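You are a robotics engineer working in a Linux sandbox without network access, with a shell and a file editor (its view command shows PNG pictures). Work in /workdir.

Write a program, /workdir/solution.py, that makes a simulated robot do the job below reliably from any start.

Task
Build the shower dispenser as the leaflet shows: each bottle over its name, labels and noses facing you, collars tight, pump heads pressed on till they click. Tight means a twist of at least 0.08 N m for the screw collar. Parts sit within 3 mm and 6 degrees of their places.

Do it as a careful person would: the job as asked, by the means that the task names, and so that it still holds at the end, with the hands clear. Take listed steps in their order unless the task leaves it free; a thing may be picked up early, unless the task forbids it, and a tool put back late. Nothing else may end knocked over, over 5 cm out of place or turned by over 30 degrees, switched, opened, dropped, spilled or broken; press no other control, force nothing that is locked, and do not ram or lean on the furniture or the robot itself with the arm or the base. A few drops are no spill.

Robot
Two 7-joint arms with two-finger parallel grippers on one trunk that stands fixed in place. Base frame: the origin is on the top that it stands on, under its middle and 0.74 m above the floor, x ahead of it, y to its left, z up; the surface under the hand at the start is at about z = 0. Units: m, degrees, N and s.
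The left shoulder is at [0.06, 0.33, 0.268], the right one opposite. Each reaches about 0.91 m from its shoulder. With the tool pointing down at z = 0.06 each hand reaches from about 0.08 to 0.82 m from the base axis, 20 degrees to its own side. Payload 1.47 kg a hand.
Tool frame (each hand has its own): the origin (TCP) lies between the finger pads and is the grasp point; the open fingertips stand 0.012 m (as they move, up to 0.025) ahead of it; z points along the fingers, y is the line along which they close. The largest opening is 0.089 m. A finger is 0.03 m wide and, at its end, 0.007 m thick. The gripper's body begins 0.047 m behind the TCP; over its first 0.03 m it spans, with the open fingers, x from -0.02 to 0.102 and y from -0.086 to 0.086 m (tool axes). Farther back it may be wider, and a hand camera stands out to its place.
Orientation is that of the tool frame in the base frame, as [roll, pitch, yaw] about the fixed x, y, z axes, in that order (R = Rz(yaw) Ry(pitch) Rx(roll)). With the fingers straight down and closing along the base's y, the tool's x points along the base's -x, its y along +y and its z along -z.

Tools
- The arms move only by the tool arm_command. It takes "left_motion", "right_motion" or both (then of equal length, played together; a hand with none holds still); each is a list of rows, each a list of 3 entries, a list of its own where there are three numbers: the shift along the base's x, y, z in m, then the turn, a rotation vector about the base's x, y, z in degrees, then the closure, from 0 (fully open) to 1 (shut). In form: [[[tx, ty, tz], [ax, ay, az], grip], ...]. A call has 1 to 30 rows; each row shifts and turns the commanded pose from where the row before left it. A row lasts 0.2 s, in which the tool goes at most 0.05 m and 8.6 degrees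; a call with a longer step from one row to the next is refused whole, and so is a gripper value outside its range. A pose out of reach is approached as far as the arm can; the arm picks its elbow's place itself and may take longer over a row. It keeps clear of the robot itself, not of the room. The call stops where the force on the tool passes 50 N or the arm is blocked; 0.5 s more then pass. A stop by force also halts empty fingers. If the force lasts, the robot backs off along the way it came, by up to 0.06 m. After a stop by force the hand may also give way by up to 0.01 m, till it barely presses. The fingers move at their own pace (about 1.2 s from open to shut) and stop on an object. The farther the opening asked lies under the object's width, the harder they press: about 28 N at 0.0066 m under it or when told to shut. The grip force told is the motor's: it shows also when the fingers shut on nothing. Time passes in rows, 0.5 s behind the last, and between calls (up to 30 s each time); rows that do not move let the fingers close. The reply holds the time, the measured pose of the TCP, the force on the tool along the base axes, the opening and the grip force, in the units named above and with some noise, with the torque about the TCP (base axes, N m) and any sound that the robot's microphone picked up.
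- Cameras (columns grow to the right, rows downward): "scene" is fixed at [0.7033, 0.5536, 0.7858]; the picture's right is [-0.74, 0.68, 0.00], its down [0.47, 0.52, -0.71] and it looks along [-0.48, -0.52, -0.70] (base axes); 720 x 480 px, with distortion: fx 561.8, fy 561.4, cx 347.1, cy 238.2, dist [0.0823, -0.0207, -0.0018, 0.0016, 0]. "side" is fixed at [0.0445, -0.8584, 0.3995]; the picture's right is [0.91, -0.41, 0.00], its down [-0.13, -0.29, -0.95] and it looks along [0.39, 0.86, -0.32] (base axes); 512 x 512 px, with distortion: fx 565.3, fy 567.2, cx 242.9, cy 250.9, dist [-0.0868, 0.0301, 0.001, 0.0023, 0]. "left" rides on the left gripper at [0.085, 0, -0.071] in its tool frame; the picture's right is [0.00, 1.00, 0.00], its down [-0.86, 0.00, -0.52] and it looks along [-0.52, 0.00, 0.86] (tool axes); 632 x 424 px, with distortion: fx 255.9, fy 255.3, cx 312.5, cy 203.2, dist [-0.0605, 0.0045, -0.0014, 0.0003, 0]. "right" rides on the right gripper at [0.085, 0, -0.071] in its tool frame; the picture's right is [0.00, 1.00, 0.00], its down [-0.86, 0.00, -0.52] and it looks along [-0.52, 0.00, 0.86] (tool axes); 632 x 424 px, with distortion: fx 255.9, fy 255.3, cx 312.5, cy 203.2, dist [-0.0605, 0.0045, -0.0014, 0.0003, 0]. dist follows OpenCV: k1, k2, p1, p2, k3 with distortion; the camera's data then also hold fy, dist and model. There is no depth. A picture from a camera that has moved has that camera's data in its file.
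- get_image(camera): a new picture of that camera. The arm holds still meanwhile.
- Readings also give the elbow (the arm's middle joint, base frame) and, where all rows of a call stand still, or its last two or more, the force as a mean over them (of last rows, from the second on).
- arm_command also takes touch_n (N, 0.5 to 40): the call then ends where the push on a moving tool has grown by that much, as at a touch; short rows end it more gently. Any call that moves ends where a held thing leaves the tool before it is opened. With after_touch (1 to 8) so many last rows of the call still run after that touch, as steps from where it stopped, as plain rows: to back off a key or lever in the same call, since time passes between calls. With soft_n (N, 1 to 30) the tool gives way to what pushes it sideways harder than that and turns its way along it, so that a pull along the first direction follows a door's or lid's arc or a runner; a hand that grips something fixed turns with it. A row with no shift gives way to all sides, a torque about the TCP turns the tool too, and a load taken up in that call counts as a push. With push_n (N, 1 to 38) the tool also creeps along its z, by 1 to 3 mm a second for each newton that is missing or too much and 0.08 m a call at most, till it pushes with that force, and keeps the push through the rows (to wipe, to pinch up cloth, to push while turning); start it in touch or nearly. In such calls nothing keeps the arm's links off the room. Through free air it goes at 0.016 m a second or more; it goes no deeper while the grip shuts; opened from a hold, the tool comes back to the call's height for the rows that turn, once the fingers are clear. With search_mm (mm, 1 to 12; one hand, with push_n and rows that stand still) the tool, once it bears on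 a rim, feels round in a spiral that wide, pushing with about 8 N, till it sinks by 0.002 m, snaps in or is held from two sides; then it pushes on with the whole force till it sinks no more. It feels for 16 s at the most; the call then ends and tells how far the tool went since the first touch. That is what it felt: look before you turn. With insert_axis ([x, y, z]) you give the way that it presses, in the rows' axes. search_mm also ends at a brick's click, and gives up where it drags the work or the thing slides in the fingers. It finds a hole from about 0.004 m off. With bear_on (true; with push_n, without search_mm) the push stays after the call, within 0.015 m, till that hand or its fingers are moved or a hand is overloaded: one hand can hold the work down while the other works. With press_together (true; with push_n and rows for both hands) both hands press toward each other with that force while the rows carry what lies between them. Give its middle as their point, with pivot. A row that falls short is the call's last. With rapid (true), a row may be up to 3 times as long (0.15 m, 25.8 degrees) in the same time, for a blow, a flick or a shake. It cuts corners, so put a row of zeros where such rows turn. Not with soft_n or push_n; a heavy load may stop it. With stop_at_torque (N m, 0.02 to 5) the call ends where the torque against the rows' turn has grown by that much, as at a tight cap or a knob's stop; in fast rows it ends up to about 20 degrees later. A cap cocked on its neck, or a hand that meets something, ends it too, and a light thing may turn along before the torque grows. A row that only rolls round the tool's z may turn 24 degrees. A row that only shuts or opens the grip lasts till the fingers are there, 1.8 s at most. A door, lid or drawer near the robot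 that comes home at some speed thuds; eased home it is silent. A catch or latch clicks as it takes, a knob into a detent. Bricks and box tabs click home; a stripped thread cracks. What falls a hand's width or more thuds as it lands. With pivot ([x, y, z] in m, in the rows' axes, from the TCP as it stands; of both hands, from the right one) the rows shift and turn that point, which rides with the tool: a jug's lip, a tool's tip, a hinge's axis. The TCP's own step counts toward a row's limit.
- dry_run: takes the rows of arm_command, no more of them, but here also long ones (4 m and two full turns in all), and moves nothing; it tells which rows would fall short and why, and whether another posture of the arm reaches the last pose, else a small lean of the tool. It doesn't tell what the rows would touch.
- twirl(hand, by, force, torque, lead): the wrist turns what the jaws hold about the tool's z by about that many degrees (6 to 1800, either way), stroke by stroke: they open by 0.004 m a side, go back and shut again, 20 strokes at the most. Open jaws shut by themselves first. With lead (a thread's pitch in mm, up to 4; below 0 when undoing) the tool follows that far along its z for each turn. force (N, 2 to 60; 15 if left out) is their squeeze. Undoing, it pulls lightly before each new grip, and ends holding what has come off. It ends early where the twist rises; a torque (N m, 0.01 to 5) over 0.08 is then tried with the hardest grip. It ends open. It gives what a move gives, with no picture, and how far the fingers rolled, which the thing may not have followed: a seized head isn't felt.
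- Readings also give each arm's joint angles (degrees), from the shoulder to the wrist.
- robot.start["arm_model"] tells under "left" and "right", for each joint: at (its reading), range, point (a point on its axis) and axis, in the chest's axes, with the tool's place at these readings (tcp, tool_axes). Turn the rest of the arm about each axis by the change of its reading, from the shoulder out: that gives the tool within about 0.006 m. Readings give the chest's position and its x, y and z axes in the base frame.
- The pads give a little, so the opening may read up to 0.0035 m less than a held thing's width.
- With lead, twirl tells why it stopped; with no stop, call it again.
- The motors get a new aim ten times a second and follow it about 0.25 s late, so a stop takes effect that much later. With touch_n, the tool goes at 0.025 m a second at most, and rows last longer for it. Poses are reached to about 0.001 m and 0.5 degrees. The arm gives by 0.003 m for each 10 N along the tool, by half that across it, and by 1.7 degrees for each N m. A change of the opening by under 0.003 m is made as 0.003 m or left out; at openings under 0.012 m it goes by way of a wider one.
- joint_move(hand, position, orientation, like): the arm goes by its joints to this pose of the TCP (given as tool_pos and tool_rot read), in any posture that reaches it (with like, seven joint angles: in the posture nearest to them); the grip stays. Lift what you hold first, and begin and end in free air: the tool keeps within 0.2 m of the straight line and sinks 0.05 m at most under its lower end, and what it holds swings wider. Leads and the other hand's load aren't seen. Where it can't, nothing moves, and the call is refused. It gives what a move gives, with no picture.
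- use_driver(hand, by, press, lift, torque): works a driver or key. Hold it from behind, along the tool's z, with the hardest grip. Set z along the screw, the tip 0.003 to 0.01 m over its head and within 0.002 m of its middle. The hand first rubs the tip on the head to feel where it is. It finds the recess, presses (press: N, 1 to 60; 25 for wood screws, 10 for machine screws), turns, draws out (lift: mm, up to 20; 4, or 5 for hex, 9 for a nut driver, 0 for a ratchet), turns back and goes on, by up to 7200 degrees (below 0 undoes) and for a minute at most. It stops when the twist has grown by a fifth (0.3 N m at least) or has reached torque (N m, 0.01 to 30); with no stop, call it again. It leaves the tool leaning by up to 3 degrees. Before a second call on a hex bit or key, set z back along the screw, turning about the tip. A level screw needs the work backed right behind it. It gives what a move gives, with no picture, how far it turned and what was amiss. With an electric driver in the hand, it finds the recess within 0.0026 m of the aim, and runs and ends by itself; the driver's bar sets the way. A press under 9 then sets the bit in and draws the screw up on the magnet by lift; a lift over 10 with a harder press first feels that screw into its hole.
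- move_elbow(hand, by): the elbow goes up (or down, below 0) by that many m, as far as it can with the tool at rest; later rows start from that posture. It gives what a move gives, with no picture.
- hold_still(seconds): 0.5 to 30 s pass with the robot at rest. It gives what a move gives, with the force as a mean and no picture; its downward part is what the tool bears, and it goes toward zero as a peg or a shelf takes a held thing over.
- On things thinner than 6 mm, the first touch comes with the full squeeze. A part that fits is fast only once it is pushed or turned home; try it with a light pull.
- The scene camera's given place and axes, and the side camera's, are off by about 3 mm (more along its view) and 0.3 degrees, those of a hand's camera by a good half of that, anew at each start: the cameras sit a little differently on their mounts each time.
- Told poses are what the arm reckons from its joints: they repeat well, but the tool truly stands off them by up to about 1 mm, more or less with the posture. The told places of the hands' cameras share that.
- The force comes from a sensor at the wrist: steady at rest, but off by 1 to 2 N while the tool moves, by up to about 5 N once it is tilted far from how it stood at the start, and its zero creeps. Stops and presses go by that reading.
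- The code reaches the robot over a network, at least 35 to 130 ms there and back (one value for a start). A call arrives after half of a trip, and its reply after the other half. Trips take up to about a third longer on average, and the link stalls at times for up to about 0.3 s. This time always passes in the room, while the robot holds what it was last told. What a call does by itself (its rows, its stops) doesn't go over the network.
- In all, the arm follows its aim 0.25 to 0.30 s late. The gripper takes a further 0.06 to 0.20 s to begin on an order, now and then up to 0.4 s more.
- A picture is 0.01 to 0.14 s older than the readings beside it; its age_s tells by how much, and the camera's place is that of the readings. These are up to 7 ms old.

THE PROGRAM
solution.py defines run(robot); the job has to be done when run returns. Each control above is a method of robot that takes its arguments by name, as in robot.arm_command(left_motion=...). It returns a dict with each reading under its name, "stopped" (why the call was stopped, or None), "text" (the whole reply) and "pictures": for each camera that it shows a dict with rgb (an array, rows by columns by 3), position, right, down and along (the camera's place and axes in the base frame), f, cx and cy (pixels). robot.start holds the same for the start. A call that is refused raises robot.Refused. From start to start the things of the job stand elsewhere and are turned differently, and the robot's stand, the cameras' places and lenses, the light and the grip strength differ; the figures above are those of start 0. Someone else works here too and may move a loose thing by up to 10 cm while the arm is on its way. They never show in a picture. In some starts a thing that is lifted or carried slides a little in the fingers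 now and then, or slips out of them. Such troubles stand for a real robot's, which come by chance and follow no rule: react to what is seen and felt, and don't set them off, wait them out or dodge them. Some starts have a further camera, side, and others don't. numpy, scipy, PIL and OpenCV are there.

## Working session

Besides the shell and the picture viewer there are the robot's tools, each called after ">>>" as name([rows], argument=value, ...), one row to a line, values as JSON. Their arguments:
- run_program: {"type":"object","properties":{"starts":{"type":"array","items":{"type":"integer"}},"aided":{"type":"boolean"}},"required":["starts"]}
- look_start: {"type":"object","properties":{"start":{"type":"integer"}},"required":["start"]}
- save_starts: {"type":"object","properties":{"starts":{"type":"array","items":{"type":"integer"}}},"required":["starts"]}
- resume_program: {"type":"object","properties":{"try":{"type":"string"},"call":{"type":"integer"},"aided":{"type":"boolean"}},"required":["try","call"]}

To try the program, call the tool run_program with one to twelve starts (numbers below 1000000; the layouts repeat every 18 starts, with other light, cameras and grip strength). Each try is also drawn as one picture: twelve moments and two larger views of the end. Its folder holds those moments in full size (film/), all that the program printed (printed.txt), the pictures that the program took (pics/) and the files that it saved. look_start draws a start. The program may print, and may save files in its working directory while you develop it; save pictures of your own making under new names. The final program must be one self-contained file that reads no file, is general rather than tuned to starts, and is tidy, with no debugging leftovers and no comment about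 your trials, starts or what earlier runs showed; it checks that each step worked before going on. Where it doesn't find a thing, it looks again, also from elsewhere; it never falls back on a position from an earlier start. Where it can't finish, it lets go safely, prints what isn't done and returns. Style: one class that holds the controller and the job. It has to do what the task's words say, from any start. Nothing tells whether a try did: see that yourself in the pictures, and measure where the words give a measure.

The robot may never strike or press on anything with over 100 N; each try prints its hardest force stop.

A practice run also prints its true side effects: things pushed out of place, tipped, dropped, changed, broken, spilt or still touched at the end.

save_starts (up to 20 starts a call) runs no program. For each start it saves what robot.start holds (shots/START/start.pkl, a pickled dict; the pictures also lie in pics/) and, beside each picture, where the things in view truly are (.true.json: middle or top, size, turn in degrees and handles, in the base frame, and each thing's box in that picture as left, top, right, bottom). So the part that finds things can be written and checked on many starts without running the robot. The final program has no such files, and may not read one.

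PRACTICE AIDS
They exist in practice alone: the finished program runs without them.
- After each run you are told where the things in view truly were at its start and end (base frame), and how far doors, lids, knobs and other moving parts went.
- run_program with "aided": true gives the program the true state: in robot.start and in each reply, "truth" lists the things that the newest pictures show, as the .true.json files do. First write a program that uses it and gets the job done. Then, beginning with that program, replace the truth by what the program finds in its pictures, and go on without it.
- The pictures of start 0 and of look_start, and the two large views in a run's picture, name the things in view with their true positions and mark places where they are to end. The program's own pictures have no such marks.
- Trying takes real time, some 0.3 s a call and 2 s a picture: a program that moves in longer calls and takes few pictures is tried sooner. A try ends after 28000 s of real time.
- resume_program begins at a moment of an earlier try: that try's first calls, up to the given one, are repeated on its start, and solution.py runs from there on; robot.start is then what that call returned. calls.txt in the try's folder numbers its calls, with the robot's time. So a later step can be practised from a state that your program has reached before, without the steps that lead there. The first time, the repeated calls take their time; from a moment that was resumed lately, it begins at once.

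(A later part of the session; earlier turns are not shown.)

>>> run_program(starts=[129,132,133,137,141,142,143,144,145,146,147,148], aided=true)

```text
start 129: the program ran to its end; ended at 1816 s after 811 calls; force stops 0; side effects: none; picture: runs/024_start129/film.png
truly, at the start (base frame, m): slate holder middle [0.253, 0.003, 0.068], turned -85.0 degrees; square green bottle middle [0.291, 0.3, 0.076], turned -23.0 degrees; square cream bottle middle [0.286, 0.379, 0.076], turned 149.0 degrees; square brown bottle middle [0.393, 0.349, 0.068], turned 125.0 degrees; locking bar middle [0.215, 0.29, 0.02], turned -90.0 degrees; dip-tube pump middle [0.34, -0.225, 0.088], turned -90.0 degrees; dip-tube pump middle [0.34, -0.28, 0.088], turned -90.0 degrees; dip-tube pump middle [0.34, -0.335, 0.088], turned -90.0 degrees; screw collar middle [0.266, -0.179, 0.017], turned -151.0 degrees; pump head middle [0.202, -0.225, 0.019], turned -90.0 degrees; screw collar middle [0.27, -0.28, 0.019], turned -90.0 degrees; pump head middle [0.202, -0.28, 0.019], turned -90.0 degrees; screw collar middle [0.281, -0.334, 0.019], turned 57.0 degrees; pump head middle [0.176, -0.362, 0.019], turned -99.0 degrees; pump board middle [0.27, -0.28, 0.065], turned -90.0 degrees; dispenser leaflet middle [0.506, -0.012, 0.133], turned -93.0 degrees
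truly, at the end (base frame, m): slate holder middle [0.295, 0.018, 0.068], turned -90.0 degrees; square green bottle middle [0.297, 0.084, 0.082], turned -90.0 degrees; square cream bottle middle [0.296, 0.018, 0.082], turned -91.0 degrees; square brown bottle middle [0.295, -0.048, 0.082], turned -91.0 degrees; locking bar middle [0.295, 0.017, 0.125], turned 90.0 degrees; dip-tube pump middle [0.296, 0.083, 0.107], turned -10.0 degrees; dip-tube pump middle [0.297, 0.017, 0.107], turned 119.0 degrees; dip-tube pump middle [0.296, -0.049, 0.107], turned 172.0 degrees; screw collar middle [0.295, -0.048, 0.143], turned -154.0 degrees; pump head middle [0.281, 0.083, 0.184], turned -90.0 degrees; screw collar middle [0.297, 0.084, 0.143], turned 155.0 degrees; pump head middle [0.281, -0.049, 0.184], turned -90.0 degrees; screw collar middle [0.296, 0.018, 0.143], turned 134.0 degrees; pump head middle [0.281, 0.017, 0.184], turned -91.0 degrees; pump board middle [0.274, -0.281, 0.065], turned -91.0 degrees
Trouble: the green slipped out of the left hand.
Trouble: the cream slipped out of the left hand.
The dispenser is built.

start 132: the program ran to its end; ended at 1628 s after 700 calls; force stops 0; side effects: none; picture: runs/024_start132/film.png
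truly, at the start (base frame, m): slate holder middle [0.348, -0.059, 0.068], turned -11.0 degrees; square green bottle middle [0.382, 0.271, 0.076], turned -178.0 degrees; square cream bottle middle [0.483, 0.326, 0.068], turned 161.0 degrees; square brown bottle middle [0.514, 0.222, 0.023], turned -96.0 degrees; locking bar middle [0.315, 0.24, 0.02], turned -90.0 degrees; dip-tube pump middle [0.44, -0.275, 0.088], turned -90.0 degrees; dip-tube pump middle [0.44, -0.33, 0.088], turned -90.0 degrees; dip-tube pump middle [0.44, -0.385, 0.088], turned -90.0 degrees; screw collar middle [0.325, -0.223, 0.016], turned 40.0 degrees; pump head middle [0.302, -0.275, 0.019], turned -90.0 degrees; screw collar middle [0.37, -0.33, 0.019], turned -90.0 degrees; pump head middle [0.243, -0.33, 0.008], turned -99.0 degrees; screw collar middle [0.392, -0.432, 0.017], turned 128.0 degrees; pump head middle [0.289, -0.395, 0.019], turned -177.0 degrees; dispenser leaflet middle [0.609, -0.076, 0.133], turned -92.0 degrees; pump board middle [0.37, -0.33, 0.065], turned -90.0 degrees
truly, at the end (base frame, m): slate holder middle [0.402, -0.044, 0.068], turned -90.0 degrees; square green bottle middle [0.401, 0.023, 0.082], turned -90.0 degrees; square cream bottle middle [0.402, -0.043, 0.082], turned -89.0 degrees; square brown bottle middle [0.403, -0.11, 0.082], turned -89.0 degrees; locking bar middle [0.401, -0.043, 0.125], turned -90.0 degrees; dip-tube pump middle [0.401, 0.023, 0.107], turned 9.0 degrees; dip-tube pump middle [0.402, -0.043, 0.107], turned -25.0 degrees; dip-tube pump middle [0.402, -0.11, 0.107], turned 44.0 degrees; screw collar middle [0.401, 0.023, 0.143], turned -40.0 degrees; pump head middle [0.385, 0.023, 0.184], turned -91.0 degrees;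 screw collar middle [0.402, -0.043, 0.143], turned -45.0 degrees; pump head middle [0.386, -0.11, 0.184], turned -89.0 degrees; screw collar middle [0.403, -0.11, 0.143], turned -140.0 degrees; pump head middle [0.387, -0.043, 0.184], turned -90.0 degrees; pump board middle [0.369, -0.33, 0.065], turned -90.0 degrees
The dispenser is built.

start 133: the program ran to its end; ended at 1551 s after 664 calls; force stops 0; side effects: none; picture: runs/024_start133/film.png
truly, at the start (base frame, m): slate holder middle [0.305, 0.047, 0.068], turned 100.0 degrees; square green bottle middle [0.327, 0.233, 0.076], turned 102.0 degrees; square cream bottle middle [0.3, 0.425, 0.076], turned -90.0 degrees; square brown bottle middle [0.395, 0.311, 0.068], turned -64.0 degrees; locking bar middle [0.215, 0.34, 0.02], turned -90.0 degrees; dip-tube pump middle [0.34, -0.175, 0.088], turned -90.0 degrees; dip-tube pump middle [0.34, -0.23, 0.088], turned -90.0 degrees; dip-tube pump middle [0.34, -0.285, 0.088], turned -90.0 degrees; screw collar middle [0.27, -0.175, 0.019], turned -90.0 degrees; pump head middle [0.195, -0.158, 0.019], turned -79.0 degrees; screw collar middle [0.27, -0.23, 0.019], turned -90.0 degrees; pump head middle [0.202, -0.23, 0.019], turned -90.0 degrees; screw collar middle [0.291, -0.301, 0.019], turned -30.0 degrees; pump head middle [0.202, -0.285, 0.019], turned -90.0 degrees; pump board middle [0.27, -0.23, 0.065], turned -90.0 degrees; dispenser leaflet middle [0.512, 0.007, 0.133], turned -90.0 degrees
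truly, at the end (base frame, m): slate holder middle [0.316, 0.047, 0.068], turned -90.0 degrees; square green bottle middle [0.317, 0.112, 0.082], turned -90.0 degrees; square cream bottle middle [0.316, 0.047, 0.082], turned -90.0 degrees; square brown bottle middle [0.316, -0.019, 0.082], turned -91.0 degrees; locking bar middle [0.316, 0.047, 0.125], turned -90.0 degrees; dip-tube pump middle [0.317, 0.112, 0.107], turned 3.0 degrees; dip-tube pump middle [0.315, 0.047, 0.107], turned 10.0 degrees; dip-tube pump middle [0.316, -0.02, 0.107], turned -178.0 degrees; screw collar middle [0.317, 0.112, 0.143], turned -58.0 degrees; pump head middle [0.301, 0.112, 0.184], turned -90.0 degrees; screw collar middle [0.316, 0.047, 0.143], turned 135.0 degrees; pump head middle [0.299, 0.047, 0.184], turned -91.0 degrees; screw collar middle [0.316, -0.019, 0.143], turned 32.0 degrees; pump head middle [0.3, -0.02, 0.184], turned -91.0 degrees; bottle board middle [0.26, 0.34, 0.008], turned -90.0 degrees
The dispenser is built.

start 137: the program ran to its end; ended at 1630 s after 725 calls; force stops 0; side effects: none; picture: runs/024_start137/film.png
truly, at the start (base frame, m): slate holder middle [0.235, 0.104, 0.068], turned -100.0 degrees; square green bottle middle [0.371, 0.195, 0.023], turned 158.0 degrees; square cream bottle middle [0.36, 0.421, 0.073], turned 135.0 degrees; square brown bottle middle [0.374, 0.34, 0.068], turned 165.0 degrees; locking bar middle [0.215, 0.39, 0.02], turned -90.0 degrees; dip-tube pump middle [0.34, -0.125, 0.088], turned -90.0 degrees; dip-tube pump middle [0.34, -0.18, 0.088], turned -90.0 degrees; dip-tube pump middle [0.34, -0.235, 0.088], turned -90.0 degrees; screw collar middle [0.291, -0.129, 0.019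], turned -29.0 degrees; pump head middle [0.197, -0.077, 0.019], turned -144.0 degrees; screw collar middle [0.362, -0.288, 0.016], turned -93.0 degrees; pump head middle [0.149, -0.151, 0.011], turned -78.0 degrees; screw collar middle [0.272, -0.264, 0.019], turned 31.0 degrees; pump head middle [0.189, -0.265, 0.019], turned -40.0 degrees; dispenser leaflet middle [0.513, 0.083, 0.133], turned -89.0 degrees; pump board middle [0.27, -0.18, 0.065], turned -90.0 degrees
truly, at the end (base frame, m): slate holder middle [0.265, 0.09, 0.068], turned -90.0 degrees; square green bottle middle [0.266, 0.157, 0.082], turned -91.0 degrees; square cream bottle middle [0.265, 0.09, 0.082], turned -90.0 degrees; square brown bottle middle [0.265, 0.024, 0.082], turned -89.0 degrees; locking bar middle [0.265, 0.09, 0.125], turned -90.0 degrees; dip-tube pump middle [0.266, 0.156, 0.107], turned 170.0 degrees; dip-tube pump middle [0.265, 0.09, 0.107], turned -94.0 degrees; dip-tube pump middle [0.265, 0.024, 0.107], turned -174.0 degrees; screw collar middle [0.266, 0.157, 0.143], turned -3.0 degrees; pump head middle [0.25, 0.156, 0.184], turned -91.0 degrees; screw collar middle [0.265, 0.024, 0.143], turned 37.0 degrees; pump head middle [0.249, 0.09, 0.184], turned -91.0 degrees; screw collar middle [0.265, 0.09, 0.143], turned -93.0 degrees; pump head middle [0.249, 0.025, 0.184], turned -91.0 degrees; bottle board middle [0.26, 0.39, 0.008], turned -90.0 degrees
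Trouble: the head slipped out of the right hand.
The dispenser is built.

start 141: the program ran to its end; ended at 988 s after 383 calls; force stops 0; side effects: none; picture: runs/024_start141/film.png
truly, at the start (base frame, m): slate holder middle [0.242, 0.046, 0.068], turned -89.0 degrees; square green bottle middle [0.379, 0.314, 0.068], turned 17.0 degrees; square cream bottle middle [0.385, 0.402, 0.068], turned 48.0 degrees; square brown bottle middle [0.326, 0.218, 0.076], turned 90.0 degrees; locking bar middle [0.215, 0.34, 0.02], turned -90.0 degrees; dip-tube pump middle [0.34, -0.175, 0.088], turned -90.0 degrees; dip-tube pump middle [0.34, -0.23, 0.088], turned -90.0 degrees; dip-tube pump middle [0.34, -0.285, 0.088], turned -90.0 degrees; screw collar middle [0.294, -0.142, 0.019], turned 157.0 degrees; pump head middle [0.201, -0.139, 0.019], turned -145.0 degrees; screw collar middle [0.376, -0.329, 0.016], turned 94.0 degrees; pump head middle [0.363, -0.125, 0.011], turned -98.0 degrees; screw collar middle [0.208, -0.253, 0.019], turned -102.0 degrees; pump head middle [0.228, -0.308, 0.019], turned -171.0 degrees; dispenser leaflet middle [0.511, 0.027, 0.133], turned -91.0 degrees; yellow t-shirt middle [0.506, -0.392, 0.031], its own corners (two of the hem, then the upper outer ends) [[0.474, -0.403, 0.009], [0.5, -0.41, 0.001], [0.564, -0.478, 0.001], [0.479, -0.292, 0.002]], the middle of its top edge [0.549, -0.375, 0.002], 22% lying open
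truly, at the end (base frame, m): slate holder middle [0.242, 0.046, 0.068], turned -89.0 degrees; square green bottle middle [0.24, 0.112, 0.082], turned -89.0 degrees; square cream bottle middle [0.385, 0.402, 0.068], turned 48.0 degrees; square brown bottle middle [0.244, -0.02, 0.082], turned -89.0 degrees; locking bar middle [0.215, 0.34, 0.02], turned -90.0 degrees; dip-tube pump middle [0.34, -0.175, 0.088], turned -90.0 degrees; dip-tube pump middle [0.34, -0.23, 0.088], turned -90.0 degrees; dip-tube pump middle [0.34, -0.285, 0.088], turned -90.0 degrees; screw collar middle [0.294, -0.142, 0.019], turned 157.0 degrees; pump head middle [0.201, -0.139, 0.019], turned -145.0 degrees; screw collar middle [0.339, 0.005, 0.011], turned -37.0 degrees; pump head middle [0.363, -0.125, 0.011], turned -98.0 degrees; screw collar middle [0.208, -0.253, 0.019], turned -102.0 degrees; pump head middle [0.228, -0.307, 0.019], turned -171.0 degrees; bottle board middle [0.26, 0.34, 0.008], turned -90.0 degrees
Trouble: no camera gets a close view of the cream.
Trouble: no camera gets a close view of the cream.
Trouble: there is no loose green or cream or brown.
Trouble: no camera gets a close view of the cream.
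Trouble: no camera gets a close view of the cream.
Trouble: there is no loose green or cream or brown.
Trouble: no camera gets a close view of the cream.
Trouble: no camera gets a close view of the cream.
Not fitted: bottle, bar, pump, pump, pump, collar, collar, collar, head, head, head.

start 142: the program ran to its end; ended at 1390 s after 619 calls; force stops 0; side effects: none; picture: runs/024_start142/film.png
truly, at the start (base frame, m): slate holder middle [0.229, 0.096, 0.068], turned -148.0 degrees; square green bottle middle [0.377, 0.476, 0.068], turned 132.0 degrees; square cream bottle middle [0.387, 0.365, 0.068], turned 179.0 degrees; square brown bottle middle [0.275, 0.358, 0.076], turned -80.0 degrees; locking bar middle [0.213, 0.395, 0.02], turned -89.0 degrees; dip-tube pump middle [0.34, -0.125, 0.088], turned -90.0 degrees; dip-tube pump middle [0.34, -0.18, 0.088], turned -90.0 degrees; dip-tube pump middle [0.34, -0.235, 0.088], turned -90.0 degrees; screw collar middle [0.223, -0.126, 0.019], turned 180.0 degrees; pump head middle [0.264, -0.056, 0.011], turned -87.0 degrees; screw collar middle [0.27, -0.18, 0.019], turned -90.0 degrees; pump head middle [0.202, -0.18, 0.019], turned -90.0 degrees; screw collar middle [0.173, -0.248, 0.019], turned -34.0 degrees; pump head middle [0.243, -0.299, 0.011], turned -1.0 degrees; dispenser leaflet middle [0.509, 0.054, 0.133], turned -94.0 degrees; pump board middle [0.27, -0.18, 0.065], turned -90.0 degrees
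truly, at the end (base frame, m): slate holder middle [0.317, 0.126, 0.068], turned -91.0 degrees; square green bottle middle [0.318, 0.192, 0.082], turned -90.0 degrees; square cream bottle middle [0.318, 0.126, 0.082], turned -91.0 degrees; square brown bottle middle [0.317, 0.061, 0.082], turned -91.0 degrees; locking bar middle [0.317, 0.126, 0.125], turned -91.0 degrees; dip-tube pump middle [0.318, 0.193, 0.107], turned 171.0 degrees; dip-tube pump middle [0.317, 0.126, 0.107], turned 173.0 degrees; dip-tube pump middle [0.316, 0.061, 0.107], turned -12.0 degrees; screw collar middle [0.318, 0.192, 0.143], turned -103.0 degrees; pump head middle [0.302, 0.193, 0.184], turned -91.0 degrees; screw collar middle [0.318, 0.126, 0.143], turned -47.0 degrees; pump head middle [0.302, 0.126, 0.184], turned -90.0 degrees; screw collar middle [0.317, 0.061, 0.143], turned 98.0 degrees; pump head middle [0.3, 0.06, 0.184], turned -90.0 degrees; bottle board middle [0.258, 0.396, 0.008], turned -89.0 degrees
The dispenser is built.

start 143: the program ran to its end; ended at 1459 s after 635 calls; force stops 0; side effects: none; picture: runs/024_start143/film.png
truly, at the start (base frame, m): slate holder middle [0.376, -0.01, 0.068], turned -63.0 degrees; square green bottle middle [0.487, 0.312, 0.068], turned -93.0 degrees; square cream bottle middle [0.43, 0.197, 0.076], turned -50.0 degrees; square brown bottle middle [0.389, 0.314, 0.076], turned 119.0 degrees; locking bar middle [0.315, 0.29, 0.02], turned -90.0 degrees; dip-tube pump middle [0.44, -0.225, 0.088], turned -90.0 degrees; dip-tube pump middle [0.44, -0.28, 0.088], turned -90.0 degrees; dip-tube pump middle [0.44, -0.335, 0.088], turned -90.0 degrees; screw collar middle [0.37, -0.225, 0.019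], turned -90.0 degrees; pump head middle [0.307, -0.192, 0.019], turned -103.0 degrees; screw collar middle [0.37, -0.28, 0.019], turned -90.0 degrees; pump head middle [0.281, -0.266, 0.019], turned 111.0 degrees; screw collar middle [0.381, -0.382, 0.017], turned -113.0 degrees; pump head middle [0.299, -0.431, 0.011], turned -87.0 degrees; pump board middle [0.37, -0.28, 0.065], turned -90.0 degrees; dispenser leaflet middle [0.597, -0.044, 0.133], turned -88.0 degrees
truly, at the end (base frame, m): slate holder middle [0.333, 0.005, 0.068], turned -90.0 degrees; square green bottle middle [0.333, 0.071, 0.082], turned -89.0 degrees; square cream bottle middle [0.333, 0.005, 0.082], turned -90.0 degrees; square brown bottle middle [0.334, -0.061, 0.082], turned -90.0 degrees; locking bar middle [0.333, 0.005, 0.125], turned 90.0 degrees; dip-tube pump middle [0.333, 0.071, 0.107], turned 8.0 degrees; dip-tube pump middle [0.333, 0.006, 0.107], turned 81.0 degrees; dip-tube pump middle [0.334, -0.061, 0.107], turned -117.0 degrees; screw collar middle [0.333, 0.071, 0.143], turned 123.0 degrees; pump head middle [0.318, 0.071, 0.184], turned -90.0 degrees; screw collar middle [0.333, 0.005, 0.143], turned -46.0 degrees; pump head middle [0.317, 0.006, 0.184], turned -90.0 degrees; screw collar middle [0.334, -0.061, 0.143], turned -17.0 degrees; pump head middle [0.319, -0.061, 0.184], turned -90.0 degrees
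The dispenser is built.

start 144: the program ran to its end; ended at 1554 s after 652 calls; force stops 0; side effects: none; picture: runs/024_start144/film.png
truly, at the start (base frame, m): slate holder middle [0.345, -0.038, 0.068], turned 179.0 degrees; square green bottle middle [0.402, 0.181, 0.076], turned -54.0 degrees; square cream bottle middle [0.487, 0.262, 0.068], turned -161.0 degrees; square brown bottle middle [0.378, 0.37, 0.076], turned -62.0 degrees; locking bar middle [0.305, 0.29, 0.02], turned -91.0 degrees; dip-tube pump middle [0.44, -0.225, 0.088], turned -90.0 degrees; dip-tube pump middle [0.44, -0.28, 0.088], turned -90.0 degrees; dip-tube pump middle [0.44, -0.335, 0.088], turned -90.0 degrees; screw collar middle [0.382, -0.194, 0.019], turned -151.0 degrees; pump head middle [0.302, -0.225, 0.019], turned -90.0 degrees; screw collar middle [0.377, -0.29, 0.019], turned 87.0 degrees; pump head middle [0.308, -0.298, 0.019], turned 53.0 degrees; screw collar middle [0.377, -0.355, 0.019], turned 168.0 degrees; pump head middle [0.281, -0.397, 0.011], turned -17.0 degrees; pump board middle [0.37, -0.28, 0.065], turned -90.0 degrees; dispenser leaflet middle [0.618, -0.016, 0.133], turned -92.0 degrees
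truly, at the end (base frame, m): slate holder middle [0.286, 0.008, 0.068], turned -89.0 degrees; square green bottle middle [0.285, 0.075, 0.082], turned -88.0 degrees; square cream bottle middle [0.286, 0.009, 0.082], turned 92.0 degrees; square brown bottle middle [0.287, -0.058, 0.082], turned -91.0 degrees; locking bar middle [0.286, 0.008, 0.125], turned -89.0 degrees; dip-tube pump middle [0.284, 0.075, 0.107], turned 66.0 degrees; dip-tube pump middle [0.287, 0.009, 0.107], turned -49.0 degrees; dip-tube pump middle [0.288, -0.057, 0.107], turned -7.0 degrees; screw collar middle [0.285, 0.075, 0.143], turned 180.0 degrees; pump head middle [0.268, 0.074, 0.184], turned -90.0 degrees; screw collar middle [0.286, 0.009, 0.143], turned 111.0 degrees; pump head middle [0.271, 0.008, 0.184], turned -89.0 degrees; screw collar middle [0.287, -0.058, 0.143], turned 90.0 degrees; pump head middle [0.272, -0.058, 0.184], turned -89.0 degrees
The dispenser is built.

start 145: the program ran to its end; ended at 1428 s after 629 calls; force stops 0; side effects: none; picture: runs/024_start145/film.png
truly, at the start (base frame, m): slate holder middle [0.281, 0.089, 0.068], turned -86.0 degrees; square green bottle middle [0.384, 0.456, 0.068], turned 43.0 degrees; square cream bottle middle [0.3, 0.475, 0.076], turned -90.0 degrees; square brown bottle middle [0.316, 0.294, 0.076], turned 107.0 degrees; locking bar middle [0.215, 0.39, 0.02], turned -90.0 degrees; dip-tube pump middle [0.34, -0.125, 0.088], turned -90.0 degrees; dip-tube pump middle [0.34, -0.18, 0.088], turned -90.0 degrees; dip-tube pump middle [0.34, -0.235, 0.088], turned -90.0 degrees; screw collar middle [0.262, -0.076, 0.016], turned 171.0 degrees; pump head middle [0.202, -0.125, 0.019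], turned -90.0 degrees; screw collar middle [0.27, -0.18, 0.019], turned -90.0 degrees; pump head middle [0.191, -0.059, 0.01], turned 173.0 degrees; screw collar middle [0.278, -0.267, 0.019], turned 14.0 degrees; pump head middle [0.183, -0.244, 0.019], turned 142.0 degrees; dispenser leaflet middle [0.504, 0.066, 0.133], turned -87.0 degrees; pump board middle [0.27, -0.18, 0.065], turned -90.0 degrees
truly, at the end (base frame, m): slate holder middle [0.309, 0.104, 0.068], turned -90.0 degrees; square green bottle middle [0.31, 0.171, 0.082], turned -91.0 degrees; square cream bottle middle [0.308, 0.104, 0.082], turned -90.0 degrees; square brown bottle middle [0.308, 0.039, 0.082], turned -90.0 degrees; locking bar middle [0.308, 0.104, 0.125], turned -90.0 degrees; dip-tube pump middle [0.31, 0.172, 0.107], turned -6.0 degrees; dip-tube pump middle [0.308, 0.104, 0.107], turned 98.0 degrees; dip-tube pump middle [0.308, 0.038, 0.107], turned -3.0 degrees; screw collar middle [0.31, 0.171, 0.143], turned 116.0 degrees; pump head middle [0.292, 0.104, 0.184], turned -90.0 degrees; screw collar middle [0.308, 0.104, 0.143], turned -47.0 degrees; pump head middle [0.294, 0.172, 0.184], turned -90.0 degrees; screw collar middle [0.308, 0.039, 0.143], turned -114.0 degrees; pump head middle [0.293, 0.038, 0.184], turned -90.0 degrees; bottle board middle [0.26, 0.39, 0.008], turned -90.0 degrees
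The dispenser is built.

start 146: the program ran to its end; ended at 1807 s after 781 calls; force stops 0; side effects: none; picture: runs/024_start146/film.png
truly, at the start (base frame, m): slate holder middle [0.262, -0.01, 0.068], turned -42.0 degrees; square green bottle middle [0.394, 0.261, 0.068], turned -129.0 degrees; square cream bottle middle [0.278, 0.205, 0.076], turned -22.0 degrees; square brown bottle middle [0.289, 0.315, 0.076], turned -84.0 degrees; locking bar middle [0.204, 0.306, 0.02], turned -84.0 degrees; dip-tube pump middle [0.34, -0.225, 0.088], turned -90.0 degrees; dip-tube pump middle [0.34, -0.28, 0.088], turned -90.0 degrees; dip-tube pump middle [0.34, -0.335, 0.088], turned -90.0 degrees; screw collar middle [0.27, -0.225, 0.019], turned -90.0 degrees; pump head middle [0.191, -0.221, 0.019], turned -73.0 degrees; screw collar middle [0.27, -0.28, 0.019], turned -90.0 degrees; pump head middle [0.202, -0.28, 0.019], turned -90.0 degrees; screw collar middle [0.264, -0.356, 0.019], turned -112.0 degrees; pump head middle [0.202, -0.335, 0.019], turned -90.0 degrees; dispenser leaflet middle [0.519, -0.052, 0.133], turned -90.0 degrees; pump board middle [0.27, -0.28, 0.065], turned -90.0 degrees
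truly, at the end (base frame, m): slate holder middle [0.205, -0.01, 0.068], turned -90.0 degrees; square green bottle middle [0.206, 0.057, 0.082], turned -90.0 degrees; square cream bottle middle [0.206, -0.009, 0.082], turned -89.0 degrees; square brown bottle middle [0.205, -0.076, 0.082], turned -91.0 degrees; locking bar middle [0.205, -0.01, 0.125], turned 90.0 degrees; dip-tube pump middle [0.206, 0.056, 0.107], turned -3.0 degrees; dip-tube pump middle [0.206, -0.009, 0.107], turned 92.0 degrees; dip-tube pump middle [0.206, -0.076, 0.107], turned 173.0 degrees; screw collar middle [0.206, -0.009, 0.143], turned 87.0 degrees; pump head middle [0.19, -0.076, 0.184], turned -90.0 degrees; screw collar middle [0.206, 0.057, 0.143], turned -87.0 degrees; pump head middle [0.19, 0.056, 0.184], turned -90.0 degrees; screw collar middle [0.205, -0.076, 0.143], turned -3.0 degrees; pump head middle [0.19, -0.009, 0.184], turned -90.0 degrees; bottle board middle [0.249, 0.311, 0.008], turned -84.0 degrees; pump board middle [0.27, -0.279, 0.065], turned -90.0 degrees
Trouble: the left arm finds no free way.
The dispenser is built.

start 147: the program ran to its end; ended at 1582 s after 704 calls; force stops 0; side effects: none; picture: runs/024_start147/film.png
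truly, at the start (base frame, m): slate holder middle [0.253, 0.003, 0.068], turned -85.0 degrees; square green bottle middle [0.291, 0.3, 0.076], turned -23.0 degrees; square cream bottle middle [0.286, 0.379, 0.076], turned 149.0 degrees; square brown bottle middle [0.393, 0.349, 0.068], turned 125.0 degrees; locking bar middle [0.215, 0.29, 0.02], turned -90.0 degrees; dip-tube pump middle [0.34, -0.225, 0.088], turned -90.0 degrees; dip-tube pump middle [0.34, -0.28, 0.088], turned -90.0 degrees; dip-tube pump middle [0.34, -0.335, 0.088], turned -90.0 degrees; screw collar middle [0.266, -0.179, 0.017], turned -151.0 degrees; pump head middle [0.202, -0.225, 0.019], turned -90.0 degrees; screw collar middle [0.27, -0.28, 0.019], turned -90.0 degrees; pump head middle [0.202, -0.28, 0.019], turned -90.0 degrees; screw collar middle [0.281, -0.334, 0.019], turned 57.0 degrees; pump head middle [0.176, -0.362, 0.019], turned -99.0 degrees; dispenser leaflet middle [0.506, -0.012, 0.133], turned -93.0 degrees; pump board middle [0.27, -0.28, 0.065], turned -90.0 degrees
truly, at the end (base frame, m): slate holder middle [0.291, 0.018, 0.068], turned -90.0 degrees; square green bottle middle [0.291, 0.084, 0.082], turned -90.0 degrees; square cream bottle middle [0.292, 0.018, 0.082], turned -90.0 degrees; square brown bottle middle [0.292, -0.048, 0.082], turned -91.0 degrees; locking bar middle [0.291, 0.017, 0.125], turned 90.0 degrees; dip-tube pump middle [0.291, 0.083, 0.107], turned -8.0 degrees; dip-tube pump middle [0.291, 0.017, 0.107], turned 106.0 degrees; dip-tube pump middle [0.292, -0.048, 0.107], turned -19.0 degrees; screw collar middle [0.292, -0.048, 0.143], turned -156.0 degrees; pump head middle [0.275, 0.083, 0.185], turned -89.0 degrees; screw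 collar middle [0.291, 0.084, 0.143], turned -60.0 degrees; pump head middle [0.276, -0.049, 0.183], turned -89.0 degrees; screw collar middle [0.292, 0.018, 0.143], turned -39.0 degrees; pump head middle [0.276, 0.017, 0.184], turned -90.0 degrees; pump board middle [0.27, -0.28, 0.065], turned -90.0 degrees
The dispenser is built.

start 148: the program ran to its end; ended at 1510 s after 687 calls; force stops 0; side effects: none; picture: runs/024_start148/film.png
truly, at the start (base frame, m): slate holder middle [0.371, -0.07, 0.068], turned -77.0 degrees; square green bottle middle [0.377, 0.132, 0.076], turned 76.0 degrees; square cream bottle middle [0.457, 0.287, 0.023], turned -27.0 degrees; square brown bottle middle [0.442, 0.213, 0.068], turned 10.0 degrees; locking bar middle [0.265, 0.24, 0.02], turned -90.0 degrees; dip-tube pump middle [0.39, -0.275, 0.088], turned -90.0 degrees; dip-tube pump middle [0.39, -0.33, 0.088], turned -90.0 degrees; dip-tube pump middle [0.39, -0.385, 0.088], turned -90.0 degrees; screw collar middle [0.338, -0.245, 0.019], turned 77.0 degrees; pump head middle [0.265, -0.17, 0.011], turned 6.0 degrees; screw collar middle [0.32, -0.33, 0.019], turned -90.0 degrees; pump head middle [0.245, -0.351, 0.019], turned -117.0 degrees; screw collar middle [0.262, -0.436, 0.016], turned 163.0 degrees; pump head middle [0.174, -0.232, 0.011], turned -5.0 degrees; dispenser leaflet middle [0.571, -0.078, 0.133], turned -91.0 degrees; yellow t-shirt middle [0.556, -0.492, 0.031], its own corners (two of the hem, then the upper outer ends) [[0.524, -0.503, 0.009], [0.55, -0.51, 0.001], [0.614, -0.578, 0.001], [0.529, -0.392, 0.002]], the middle of its top edge [0.599, -0.475, 0.002], 22% lying open
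truly, at the end (base frame, m): slate holder middle [0.386, -0.056, 0.068], turned -90.0 degrees; square green bottle middle [0.387, 0.01, 0.082], turned -90.0 degrees; square cream bottle middle [0.386, -0.056, 0.082], turned -89.0 degrees; square brown bottle middle [0.386, -0.122, 0.082], turned -89.0 degrees; locking bar middle [0.386, -0.056, 0.125], turned 90.0 degrees; dip-tube pump middle [0.387, 0.01, 0.107], turned 148.0 degrees; dip-tube pump middle [0.386, -0.056, 0.107], turned -22.0 degrees; dip-tube pump middle [0.385, -0.122, 0.107], turned 0.0 degrees; screw collar middle [0.387, 0.01, 0.143], turned 107.0 degrees; pump head middle [0.372, 0.01, 0.184], turned -90.0 degrees; screw collar middle [0.386, -0.056, 0.143], turned -45.0 degrees; pump head middle [0.371, -0.056, 0.184], turned -92.0 degrees; screw collar middle [0.386, -0.122, 0.143], turned -104.0 degrees; pump head middle [0.369, -0.122, 0.184], turned -89.0 degrees; pump board middle [0.32, -0.33, 0.065], turned -90.0 degrees
The dispenser is built.
```

```bash
cd /workdir; grep "cream\|> survey" runs/024_start141/log.txt | sed 's/  */ /g' | cut -c1-150 | head -30; echo; grep "cream" runs/024_start144/log.txt | sed 's/  */ /g' | cut -c1-170 | head -9; cat src/c_print.py
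```

```text
 0 0 > survey
 26 39 < adopt cpu0 cream [385.1 401.9 68.1] y46.7 t0.4 q0.25 ERR [ 0.1 -0.1 0.1] dy-1.3 truetilt 0 
 165 463 > study cream [385.1 401.9 68.1] y46.7 t0.4 q0.25
 175 487 !! study no camera gets a close view of the cream
 175 487 > survey
 199 524 < adopt cpu0 cream [384.2 401.4 68. ] y46.9 t0.3 q0.23 ERR [-0.8 -0.6 0. ] dy-1.1 truetilt 0 
 199 524 > study cream [384.2 401.4 68. ] y46.9 t0.3 q0.23
 207 565 !! study no camera gets a close view of the cream
 207 565 > survey
 231 602 !! do_step there is no loose green or cream or brown
 231 602 > survey
 255 657 < adopt cpu0 cream [384.7 401.7 67.5] y46.2 t0.7 q0.22 ERR [-0.3 -0.3 -0.5] dy-1.8 truetilt 0 
 255 657 > study cream [384.7 401.7 67.5] y46.2 t0.7 q0.22
 263 700 !! study no camera gets a close view of the cream
 263 700 > survey
 287 738 < adopt cpu0 cream [385. 402.6 68.3] y46.0 t0.9 q0.22 ERR [0. 0.6 0.3] dy-2.0 truetilt 0 
 287 738 > study cream [385. 402.6 68.3] y46.0 t0.9 q0.22
 295 778 !! study no camera gets a close view of the cream
 295 778 > survey
 319 811 !! do_step there is no loose green or cream or brown
 319 811 > survey
 343 868 < adopt cpu0 cream [384.9 401.6 67.8] y46.9 t0.8 q0.22 ERR [-0.1 -0.4 -0.2] dy-1.1 truetilt 0 
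 343 868 > study cream [384.9 401.6 67.8] y46.9 t0.8 q0.22
 351 909 !! study no camera gets a close view of the cream
 351 909 > survey
 375 945 < adopt cpu0 cream [384.2 401.7 67.8] y46.9 t0.4 q0.22 ERR [-0.8 -0.3 -0.2] dy-1.1 truetilt 0 
 375 945 > study cream [384.2 401.7 67.8] y46.9 t0.4 q0.22
 383 988 !! study no camera gets a close view of the cream

 26 41 < adopt cpu0 cream [486.2 262.3 67.1] y-160.9 t0.5 q0.33 ERR [-0.8 0.3 -0.9] dy0.1 truetilt 0 
 109 322 > study cream [486.2 262.3 67.1] y-160.9 t0.5 q0.33
 118 337 < read_label cpu0 cream [486.9 262.3 66.6] y20.7 t0.0 q0.37 ERR [-0.1 0.3 -1.4] dy-178.3 truetilt 0 True
 118 337 < study cpu3 cream [486.9 262.3 66.6] y20.7 t0.0 q0.37 ERR [-0.1 0.3 -1.4] dy-178.3 truetilt 0 
 118 337 > take cream [486.9 262.3 66.6] y20.7 t0.0 q0.37 way(left fin=True open=0.070 cost=0.0 dir=[ -0. 0. -10.])
 122 346 < measure d [ 0.2 0.3 -0. ] [-0. -0. -0.4] q0.41 cream [487.1 262.6 66.5] y20.4 t0.0 q0.37 ERR [ 0.1 0.6 -1.5] dy-178.6 truetilt 0
 133 366 < check_load q0.32 d [1.4 0.2 0. ] [0. 0.8 0.1] cream [285.9 7.8 132.4] y-88.9 t0.9 q0.37 ERR [-0.1 -0.2 -1.6] dy-178.9 truetilt 0
 136 370 < check_load q0.34 d [ 0.1 -0.2 0. ] [-0.1 0.1 -0. ] cream [285.3 8.9 117.5] y-88.9 t0.2 q0.37 ERR [-0.7 -0.1 -1.5] dy-178.9 truetilt 1
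 141 379 < measure d [-0.1 -0.4 -0. ] [ 0. 0. -0.] q0.51 cream [285.6 8. 81.5] y-89.0 t0.0 q0.37 ERR [-0.4 -1. -0.5] dy180.0 truetilt 0
def print_strength(face, across, along, views, others):
    """How strongly lines of print show on a face (its z is the normal); None where no view tells."""
    grid = np.stack(np.meshgrid(np.arange(-across, across + 1), np.arange(-along, along + 1), 0), -1)[:, :, 0]
    points, readings = carry(face, grid * MM), []
    for view in views:
        eye, pixels = view.camera[:3, 3], project(view, points)
        steps = np.diff(pixels[:2, :2], axis=0)[0, 0], np.diff(pixels[:2, :2], axis=1)[0, 0]
        detail = abs(np.linalg.det(steps)) / np.linalg.norm(steps[1])
        if unit(eye - face[:3, 3]) @ face[:3, 2] < 0.3 or detail < 0.35 or not in_picture(view, pixels).all():
            continue
        clear = ndimage.minimum_filter(~blocked(eye, points.reshape(-1, 3), others + view.arms).reshape(points.shape[:2]), 15)
        if clear.mean() > 0.4:
            light = sample(view.image, pixels).mean(2)
            lines = ndimage.gaussian_filter(light, (1, 2.5)) - ndimage.gaussian_filter(light, (3.5, 2.5))
            readings.append((detail * clear.mean(), 100 * np.sqrt(np.mean(lines[clear] ** 2)) / (light[clear].mean() + 30)))
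    if readings:
        return np.mean([strength for detail, strength in readings if detail > 0.7 * max(readings)[0]])
    return None


def face_forward(thing, views, others, margin=1.55):
    """Turns a bottle's or the holder's frame so that its print is at -y; tells whether that is sure."""
    if thing.kind == "holder":
        face, size, plain = shift(0, -0.0345, 0.035), (90, 7), 4.0
    else:
        face, size, plain = shift(0, -0.023, 0.058) @ turn(X, 90), (10, 33), 1.6
    poses = [thing.pose @ turn(Z, yaw) for yaw in np.arange(0, 360, 360 / thing.shape.symmetry)]
    strengths = [print_strength(pose @ face, *size, views, others) for pose in poses]
    ranks = np.array([plain if strength is None else strength for strength in strengths])
    thing.pose = poses[np.argmax(ranks)]
    second, first = np.sort(ranks)[-2:]
    return first > margin * second
```

```bash
cd /workdir; cat src/c_search.py; sed -n 58,71p src/b_shapes.py
```

```text
def new_thing(kind, pose):
    return Record(kind=kind, shape=SHAPES[kind], pose=pose, quality=0.0, seen=0.0, slot=None, done=False,
                  clicked=False, sure=kind not in BOTTLES, failures=0)


def new_hand(pose, opening):
    return Record(kind="hand", shape=hand_shape(int(np.clip(round(opening / MM), 0, 89))), pose=pose)


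def table_tint(view):
    """The colour of the bare table top in a view, or None where too little of it shows."""
    spots = np.stack(np.meshgrid(np.arange(0.12, 0.5, 0.01), np.arange(-0.5, 0.5, 0.01), 0), -1).reshape(-1, 3)
    pixels = project(view, spots)
    shades = sample(view.image, pixels[None])[0][in_picture(view, pixels)] + 1
    red, blue = shades[:, 0] / shades[:, 1], shades[:, 2] / shades[:, 1]
    shades = shades[(red > 0.98) & (red < 1.32) & (blue > 0.6) & (blue < 0.93) & (abs(shades[:, 1] - 170) < 20)]
    return np.median(shades / shades.mean(1, keepdims=True), axis=0) if len(shades) > 100 else None


def table_side(views, side):
    """How far the table top reaches to one side: where the views agree that its brightness ends."""
    reaches = np.arange(0.42, 0.78, 0.005)
    spots = np.stack(np.meshgrid(np.arange(0, 0.4, 0.01), side * reaches, 0), -1)[:, :, 0]
    falls, counts = np.zeros(len(reaches) - 2), 50
    for view in views:
        pixels = project(view, spots)
        light = np.log(sample(view.image, pixels).mean(2) + 20)
        seen = in_picture(view, pixels) & (carry(view.inward, spots)[..., 2] > 0.1)
        both = seen[:-2] & seen[2:]
        falls += (np.clip(light[:-2] - light[2:], -0.2, 0.2) * both).sum(1)
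        counts += both.sum(1)
    return side * reaches[1 + np.argmax(falls / counts)]


def cloths(views):
    """The gaudy cloths that lie about on the table, as low blocks."""
    spots = np.stack(np.meshgrid(np.arange(*TABLE[0], 0.01), np.arange(*TABLE[1], 0.01), 0.02), -1)[:, :, 0]
    votes = np.zeros(spots.shape[:2])
    for view in views:
        pixels = project(view, spots)
        seen = in_picture(view, pixels) & (carry(view.inward, spots)[..., 2] > 0.1)
        votes += np.where(sample(view.maps["gaudy"], pixels) > 128, 1.5, -1) * seen
    labels, count = ndimage.label(ndimage.binary_opening(ndimage.uniform_filter(votes, 3) > 0.1, iterations=3))
    patches = [spots[ndimage.binary_dilation(labels == label + 1)] for label in range(count)]
    return [Record(kind="cloth", pose=np.eye(4), shape=shape([solid("gaudy", patch - 0.02 * Z, patch + 0.04 * Z)]))
            for patch in patches if len(patch) > 90]


def hide(view, things):
    """Notes in a view how far off the known things are, and which colour they show."""
    rows, columns = view.image.shape[:2]
    pixels = np.stack(np.meshgrid(np.arange(1.5, columns, 4), np.arange(1.5, rows, 4)), -1)
    lens = np.vstack([np.c_[np.diag(view.focal), view.centre], Z])
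    flat = cv2.undistortPoints(pixels.reshape(-1, 1, 2), lens, view.dist).reshape(-1, 2)
    rays = np.c_[flat, np.ones(len(flat))]
    depth, colour = np.full(len(rays), np.inf), np.full(len(rays), "", "U8")
    for thing in things + view.arms:
        frame = inverse(view.inward @ thing.pose)
        for piece in thing.shape.solids:
            hit = pierce(piece, frame[:3, 3], rays @ frame[:3, :3].T)
            colour[hit < depth] = "print" if thing.kind == "leaflet" else piece.colour
            depth = np.minimum(depth, hit)
    view.depth, view.shown = depth.reshape(pixels.shape[:2]), colour.reshape(pixels.shape[:2])
    view.limits = {}


def likeness(view, colour, points):
    """How likely the picture shows a colour at each point, and whether it can tell there at all."""
    if colour not in view.limits:
        alike = np.isin(view.shown, (colour, "print") + LOOK_ALIKE.get(colour, ()))
        view.limits[colour] = ndimage.minimum_filter(np.where(alike, 0, view.depth + 0.012), 2)
    pixels = project(view, points)
    seen = in_picture(view, pixels)
    column, row = (np.where(seen, pixels[..., axis] + 0.5, 0).astype(int) for axis in (0, 1))
    depth = points @ view.inward[2, :3] + view.inward[2, 3]
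    seen &= (depth > 0.02) & (depth < view.limits[colour][row // 4, column // 4])
    return view.maps[colour][row, column] / 255, seen


def hints(views, gaudy, colour, width, heights, count):
    """The places where the views agree best on a patch of some colour and width; gaudy things count for little."""
    cell = 0.006
    grid = np.stack(np.meshgrid(*(np.arange(*span, cell) for span in TABLE), heights, indexing="ij"), -1)
    votes, voters = np.zeros(grid.shape[:3]), np.full(grid.shape[:3], 0.7)
    for view in views:
        value, seen = likeness(view, colour, grid)
        votes += np.where(seen, np.sqrt(value), 0)
        voters += seen
    agreed = (votes / voters) ** 2
    blur = np.array([width, width, 0]) / cell
    patch = ndimage.gaussian_filter(agreed, blur / 4) - ndimage.gaussian_filter(agreed, blur * 0.8)
    patch[gap(gaudy, grid[:, :, 0].reshape(-1, 3) * (1, 1, 0), 0.04).reshape(grid.shape[:2]) < 0.02] *= 0.15
    patch[(grid[..., 0] > 0.67) | (abs(grid[..., 1]) > 0.57)] = -1
    places = []
    for _ in range(count):
        place = grid[np.unravel_index(np.argmax(patch), patch.shape)]
        places.append(place)
        patch[np.linalg.norm((grid - place) * (1, 1, 0.5), axis=-1) < 0.015 + 0.4 * width] = -1
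    return places


def probes(form, margin):
    """For each colour of a shape: points just inside it and just outside it, and their normals."""
    total = sum(np.sqrt(piece.area) for piece in form.solids)
    groups = []
    for piece in (p for p in form.solids if p.colour in COLOURS):
        skin = strew(piece, int(90 * np.sqrt(piece.area) / total))
        normals = unit(np.exp((skin @ piece.planes[:, :3].T + piece.planes[:, 3]) / margin) @ piece.planes[:, :3])
        bare = gap([Record(shape=form, pose=np.eye(4))], skin + margin * normals) > 0.3 * margin
        groups.append((piece.colour, (skin - 0.001 * normals)[bare], (skin + margin * normals)[bare], normals[bare]))
    for hole in form.mouths:
        spots = (hole.corners[::6] + 2 * hole.middle) / 3
        groups.append(("dark", spots, spots, np.tile(hole.facing, (len(spots), 1))))
    return {colour: [np.vstack([g[i] for g in groups if g[0] == colour]) for i in (1, 2, 3)]
            for colour in {g[0] for g in groups}}


def rate(groups, turns, origins, views):
    """For many poses, how well a thing covers its colours in the views and no more than that."""
    sums = np.zeros((4, len(turns)))
    for colour, group in groups.items():
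        inner, outer, normals = ((turns @ points.T).transpose(0, 2, 1) for points in group)
        inner, outer = inner + origins[:, None], outer + origins[:, None]
        for view in views:
            facing = (normals * unit(view.camera[:3, 3] - inner)).sum(-1)
            for row, points, counts in ((0, inner, facing > -0.2), (2, outer, abs(facing) < 0.4)):
                value, seen = likeness(view, colour, points)
                sums[row] += (value * (seen & counts)).sum(1)
                sums[row + 1] += (counts * np.where(seen, 1, 0.25)).sum(1)
    return sums[0] / (sums[1] + 1) - 0.7 * sums[2] / (sums[3] + 1)


def resting_turns(kind, chance, count):
    """Random ways for a thing to stand or lie, and a few ways to lean."""
    hull = ConvexHull(SHAPES[kind].corners)
    faces = hull.points[hull.simplices]
    area = np.linalg.norm(np.cross(faces[:, 1] - faces[:, 0], faces[:, 2] - faces[:, 0]), axis=1)
    below = hull.equations[chance.choice(len(area), count, p=area / area.sum()), :3]
    below[-count // 4:] = unit(below[-count // 4:] + chance.normal(0, 0.5, (count // 4, 3)))
    below[:count if kind in FLAT + ("bar",) else count // 4] = -Z
    tip = unit(np.cross(below, -Z) + 1e-9 * X) * np.arccos(np.clip(-below[:, 2:], -1, 1))
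    yaws = np.radians(chance.normal(-90, 15, count) if kind == "leaflet" else chance.uniform(0, 360, count))
    return (Rotation.from_rotvec(np.outer(yaws, Z)) * Rotation.from_rotvec(tip)).as_matrix()


def ground(place, things):
    """Height of what lies under a place."""
    drops = [place[2]]
    for thing in things:
        frame = inverse(thing.pose)
        drops += [pierce(piece, carry(frame, place), -frame[None, :3, 2])[0] for piece in thing.shape.solids
                  if piece.colour != "peg"]
    return place[2] - min(drops)


def swarm(kind, place, views, known):
    """The best rated poses of a thing that rests near a place."""
    form, chance, count = SHAPES[kind], CHANCE, 1000
    groups = probes(form, 0.003 + 0.06 * form.radius)
    floor = 0 if kind in FLAT else ground(place + 0.004 * Z, known)
    free = np.array([1, 1, kind not in FLAT])
    turns = resting_turns(kind, chance, count)
    origins = place - turns @ form.solids[0].middle + chance.normal(0, 0.3 * form.radius, (count, 3))
    origins[:, 2] = floor - (turns[:, 2] @ form.corners.T).min(1)
    kept = (np.zeros((0, 3, 3)), np.zeros((0, 3)), np.zeros(0))
    for fineness in 0.8 ** np.arange(10):
        lowest = (turns[:, 2] @ form.corners.T).min(1) + origins[:, 2]
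        origins[:, 2] += np.clip(lowest, max(floor - 0.035, 0), floor + 0.01) - lowest
        scores = rate(groups, turns, origins, views)
        turns, origins, scores = (np.concatenate(pair) for pair in zip(kept, (turns, origins, scores)))
        leaders = distinct(form, turns, origins, scores, int(6 + 24 * fineness ** 2))
        kept = (turns[leaders], origins[leaders], scores[leaders])
        parents = np.repeat(leaders, 200 // len(leaders))
        spins = chance.normal(0, 0.3 * fineness, (len(parents), 3)) * (Z if kind in FLAT else 1)
        middles = origins[parents] + turns[parents] @ form.solids[0].middle
        turns = Rotation.from_rotvec(spins).as_matrix() @ turns[parents]
        origins = middles - turns @ form.solids[0].middle
        origins += chance.normal(0, 0.13 * form.radius * fineness, origins.shape) * free
    return [(score, shift(origin) @ turn(Rotation.from_matrix(axes).as_rotvec(degrees=True)))
            for axes, origin, score in zip(*kept)]


def distinct(form, turns, origins, scores, count):
    """Indices of the best poses that differ clearly from all better ones."""
    chosen, scores = [], scores.copy()
    while len(chosen) < count and np.isfinite(scores.max()):
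        best = np.argmax(scores)
        chosen.append(best)
        relative = turns[best].T @ turns
        about = np.arctan2(relative[:, 1, 0], relative[:, 0, 0])
        scores[(relative[:, 2, 2] > 0.95) & (np.cos(about * form.symmetry) >= np.cos(0.35 * form.symmetry))
               & (np.linalg.norm(origins - origins[best], axis=1) < 0.4 * form.radius)] = -np.inf
    return np.array(chosen)


def stored_poses(kind, things):
    """Where the boards keep the pumps and the bar."""
    if kind == "pump":
        return [t.pose @ shift(x, 0.07, 0.13) for t in things if t.kind == "pump board" for x in (-0.055, 0, 0.055)]
    return [t.pose @ shift(0, y, 0.016) for t in things if (kind, t.kind) == ("bar", "bottle board") for y in (-0.045, 0.045)]


def views_of(place, views, count=6):
    """The nearest views that have a place in the picture."""
    showing = [v for v in views if in_picture(v, project(v, place), 10) and carry(v.inward, place)[2] > 0.02]
    return sorted(showing, key=lambda v: np.linalg.norm(v.camera[:3, 3] - place))[:count]


def try_pose(kind, pose, views, known):
    """A thing fitted to the views from a guessed pose; its quality tells how well it fits."""
    thing = new_thing(kind, pose)
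    prior = LEVEL if kind in FLAT else FREE
    if kind == "bar":
        prior = spread(20, 20, 10, 2, 4, 20)
    reaches = (22, 16, 12, 9, 6, 4) if kind in FLAT[1:] else (16, 12, 9, 6, 4, 3, 2) if kind in FLAT else (8, 6, 4, 3, 2, 2)
    thing.quality = fit([thing], views, known, [prior], reaches)[0]
    if kind not in FLAT + ("bar",):
        skin = carry(thing.pose, thing.shape.skin)
        hollow = [t for t in known if (t.kind == "holder" or t.slot is not None) and t.kind != kind and thing.pose[2, 2] > 0.98]
        hover = min(skin[:, 2].min(), max(gap(hollow, skin).min(), 0),
                    gap([t for t in known if all(t is not other for other in hollow)], skin).min())
        thing.quality *= np.interp(hover, (-0.01, -0.003, 0.003, 0.007), (0.3, 1, 1, 0.6))
    thing.quality *= is_new(thing, known)
    return thing


def is_new(thing, known):
    """Whether a thing is another one than the known things of its kind."""
    twins = [other for other in known if other.kind == thing.kind]
    return gap(twins, carry(thing.pose, thing.shape.solids[0].middle[None]))[0] > 0.003


def best_near(kind, place, views, known, guesses=()):
    """The thing of a kind that fits the views best near a place."""
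    poses = list(guesses)
    if kind in BOTTLES and place[2] > 0.12:
        leans = [np.eye(4)] * 2 + [turn(turn(Z, toward)[:3, 0], 13) for toward in range(0, 360, 60)]
        poses += [shift(place) @ lean @ turn(Z, yaw + 22 * (index % 2)) @ shift(0, 0, -0.135)
                  for index, lean in enumerate(leans) for yaw in (0, 45)]
    else:
        rated = swarm(kind, place, views, known)
        poses += [pose for score, pose in rated if score >= 0.6 * rated[0][0]]
    return max((try_pose(kind, pose, views, known) for pose in poses or [shift(place)]), key=lambda t: t.quality)


def polish(thing, views, known):
    """The best of a thing and its fits from shifted, turned and flipped poses."""
    if thing.shape.radius > 0.1:
        nudges = [shift(axis * size * thing.shape.radius) for size in (0.7, -0.7, 0.4, -0.4, 0.15, -0.15) for axis in (X, Y)]
    else:
        nudges = [turn(X, 180), turn(Y, 180)] + [turn(axis, by) for axis in (X, Y, Z) for by in (20, -20, 50, -50)]
    for nudge in nudges:
        pivot = shift(thing.shape.middle * Z)
        other = try_pose(thing.kind, thing.pose @ pivot @ nudge @ inverse(pivot), views, known)
        thing = other if other.quality > thing.quality else thing
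    return thing


def search(kind, views, known, gaudy, wanted=1):
    """Up to so many things of a kind that the views show apart from the known things."""
    for view in views:
        hide(view, known)
    found, taken = [], []
    for place in [place for sign in SIGNS[kind] for place in hints(views, gaudy, *sign)]:
        near = views_of(place, views)
        if len(near) > 1:
            found.append(best_near(kind, place, near, known))
    for thing in sorted(found, key=lambda t: -t.quality):
        if len(taken) < wanted and is_new(thing, taken):
            taken.append(polish(thing, views_of(middle_of(thing), views, 8), known + taken))
    return taken


}
FLAT = ("holder", "bottle board", "pump board", "leaflet")
DARK_IN_PLACES = ("black", "slate", "steel", "wood", "gold", "white") + BOTTLES
LOOK_ALIKE = {"black": DARK_IN_PLACES, "dark": DARK_IN_PLACES, "slate": ("black",), "cream": ("white", "wood"), "white": ("cream",)}
CHANCE = np.random.default_rng(1)
LOW, ANY = (0.02,), (0.015, 0.03, 0.05, 0.075, 0.11)
SIGNS = {
    "leaflet": [("white", 0.15, (0.03, 0.08), 4)], "holder": [("slate", 0.09, LOW, 2)],
    "pump board": [("board", 0.14, LOW, 6)], "bottle board": [("board", 0.1, LOW, 6)],
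    "bar": [("dark", 0.024, (0.01, 0.022), 8)], "green": [("green", 0.046, ANY, 2)], "brown": [("brown", 0.046, ANY, 4)],
    "cream": [("cream", 0.046, ANY, 6), ("dark", 0.017, (0.138,), 3)], "pump": [("black", 0.014, ANY, 6)],
    "collar": [("gold", 0.032, ANY, 7), ("dark", 0.02, (0.02, 0.032), 4)], "head": [("black", 0.024, ANY, 7)],
}
TABLE = ((0.06, 0.76), (-0.62, 0.62))
```

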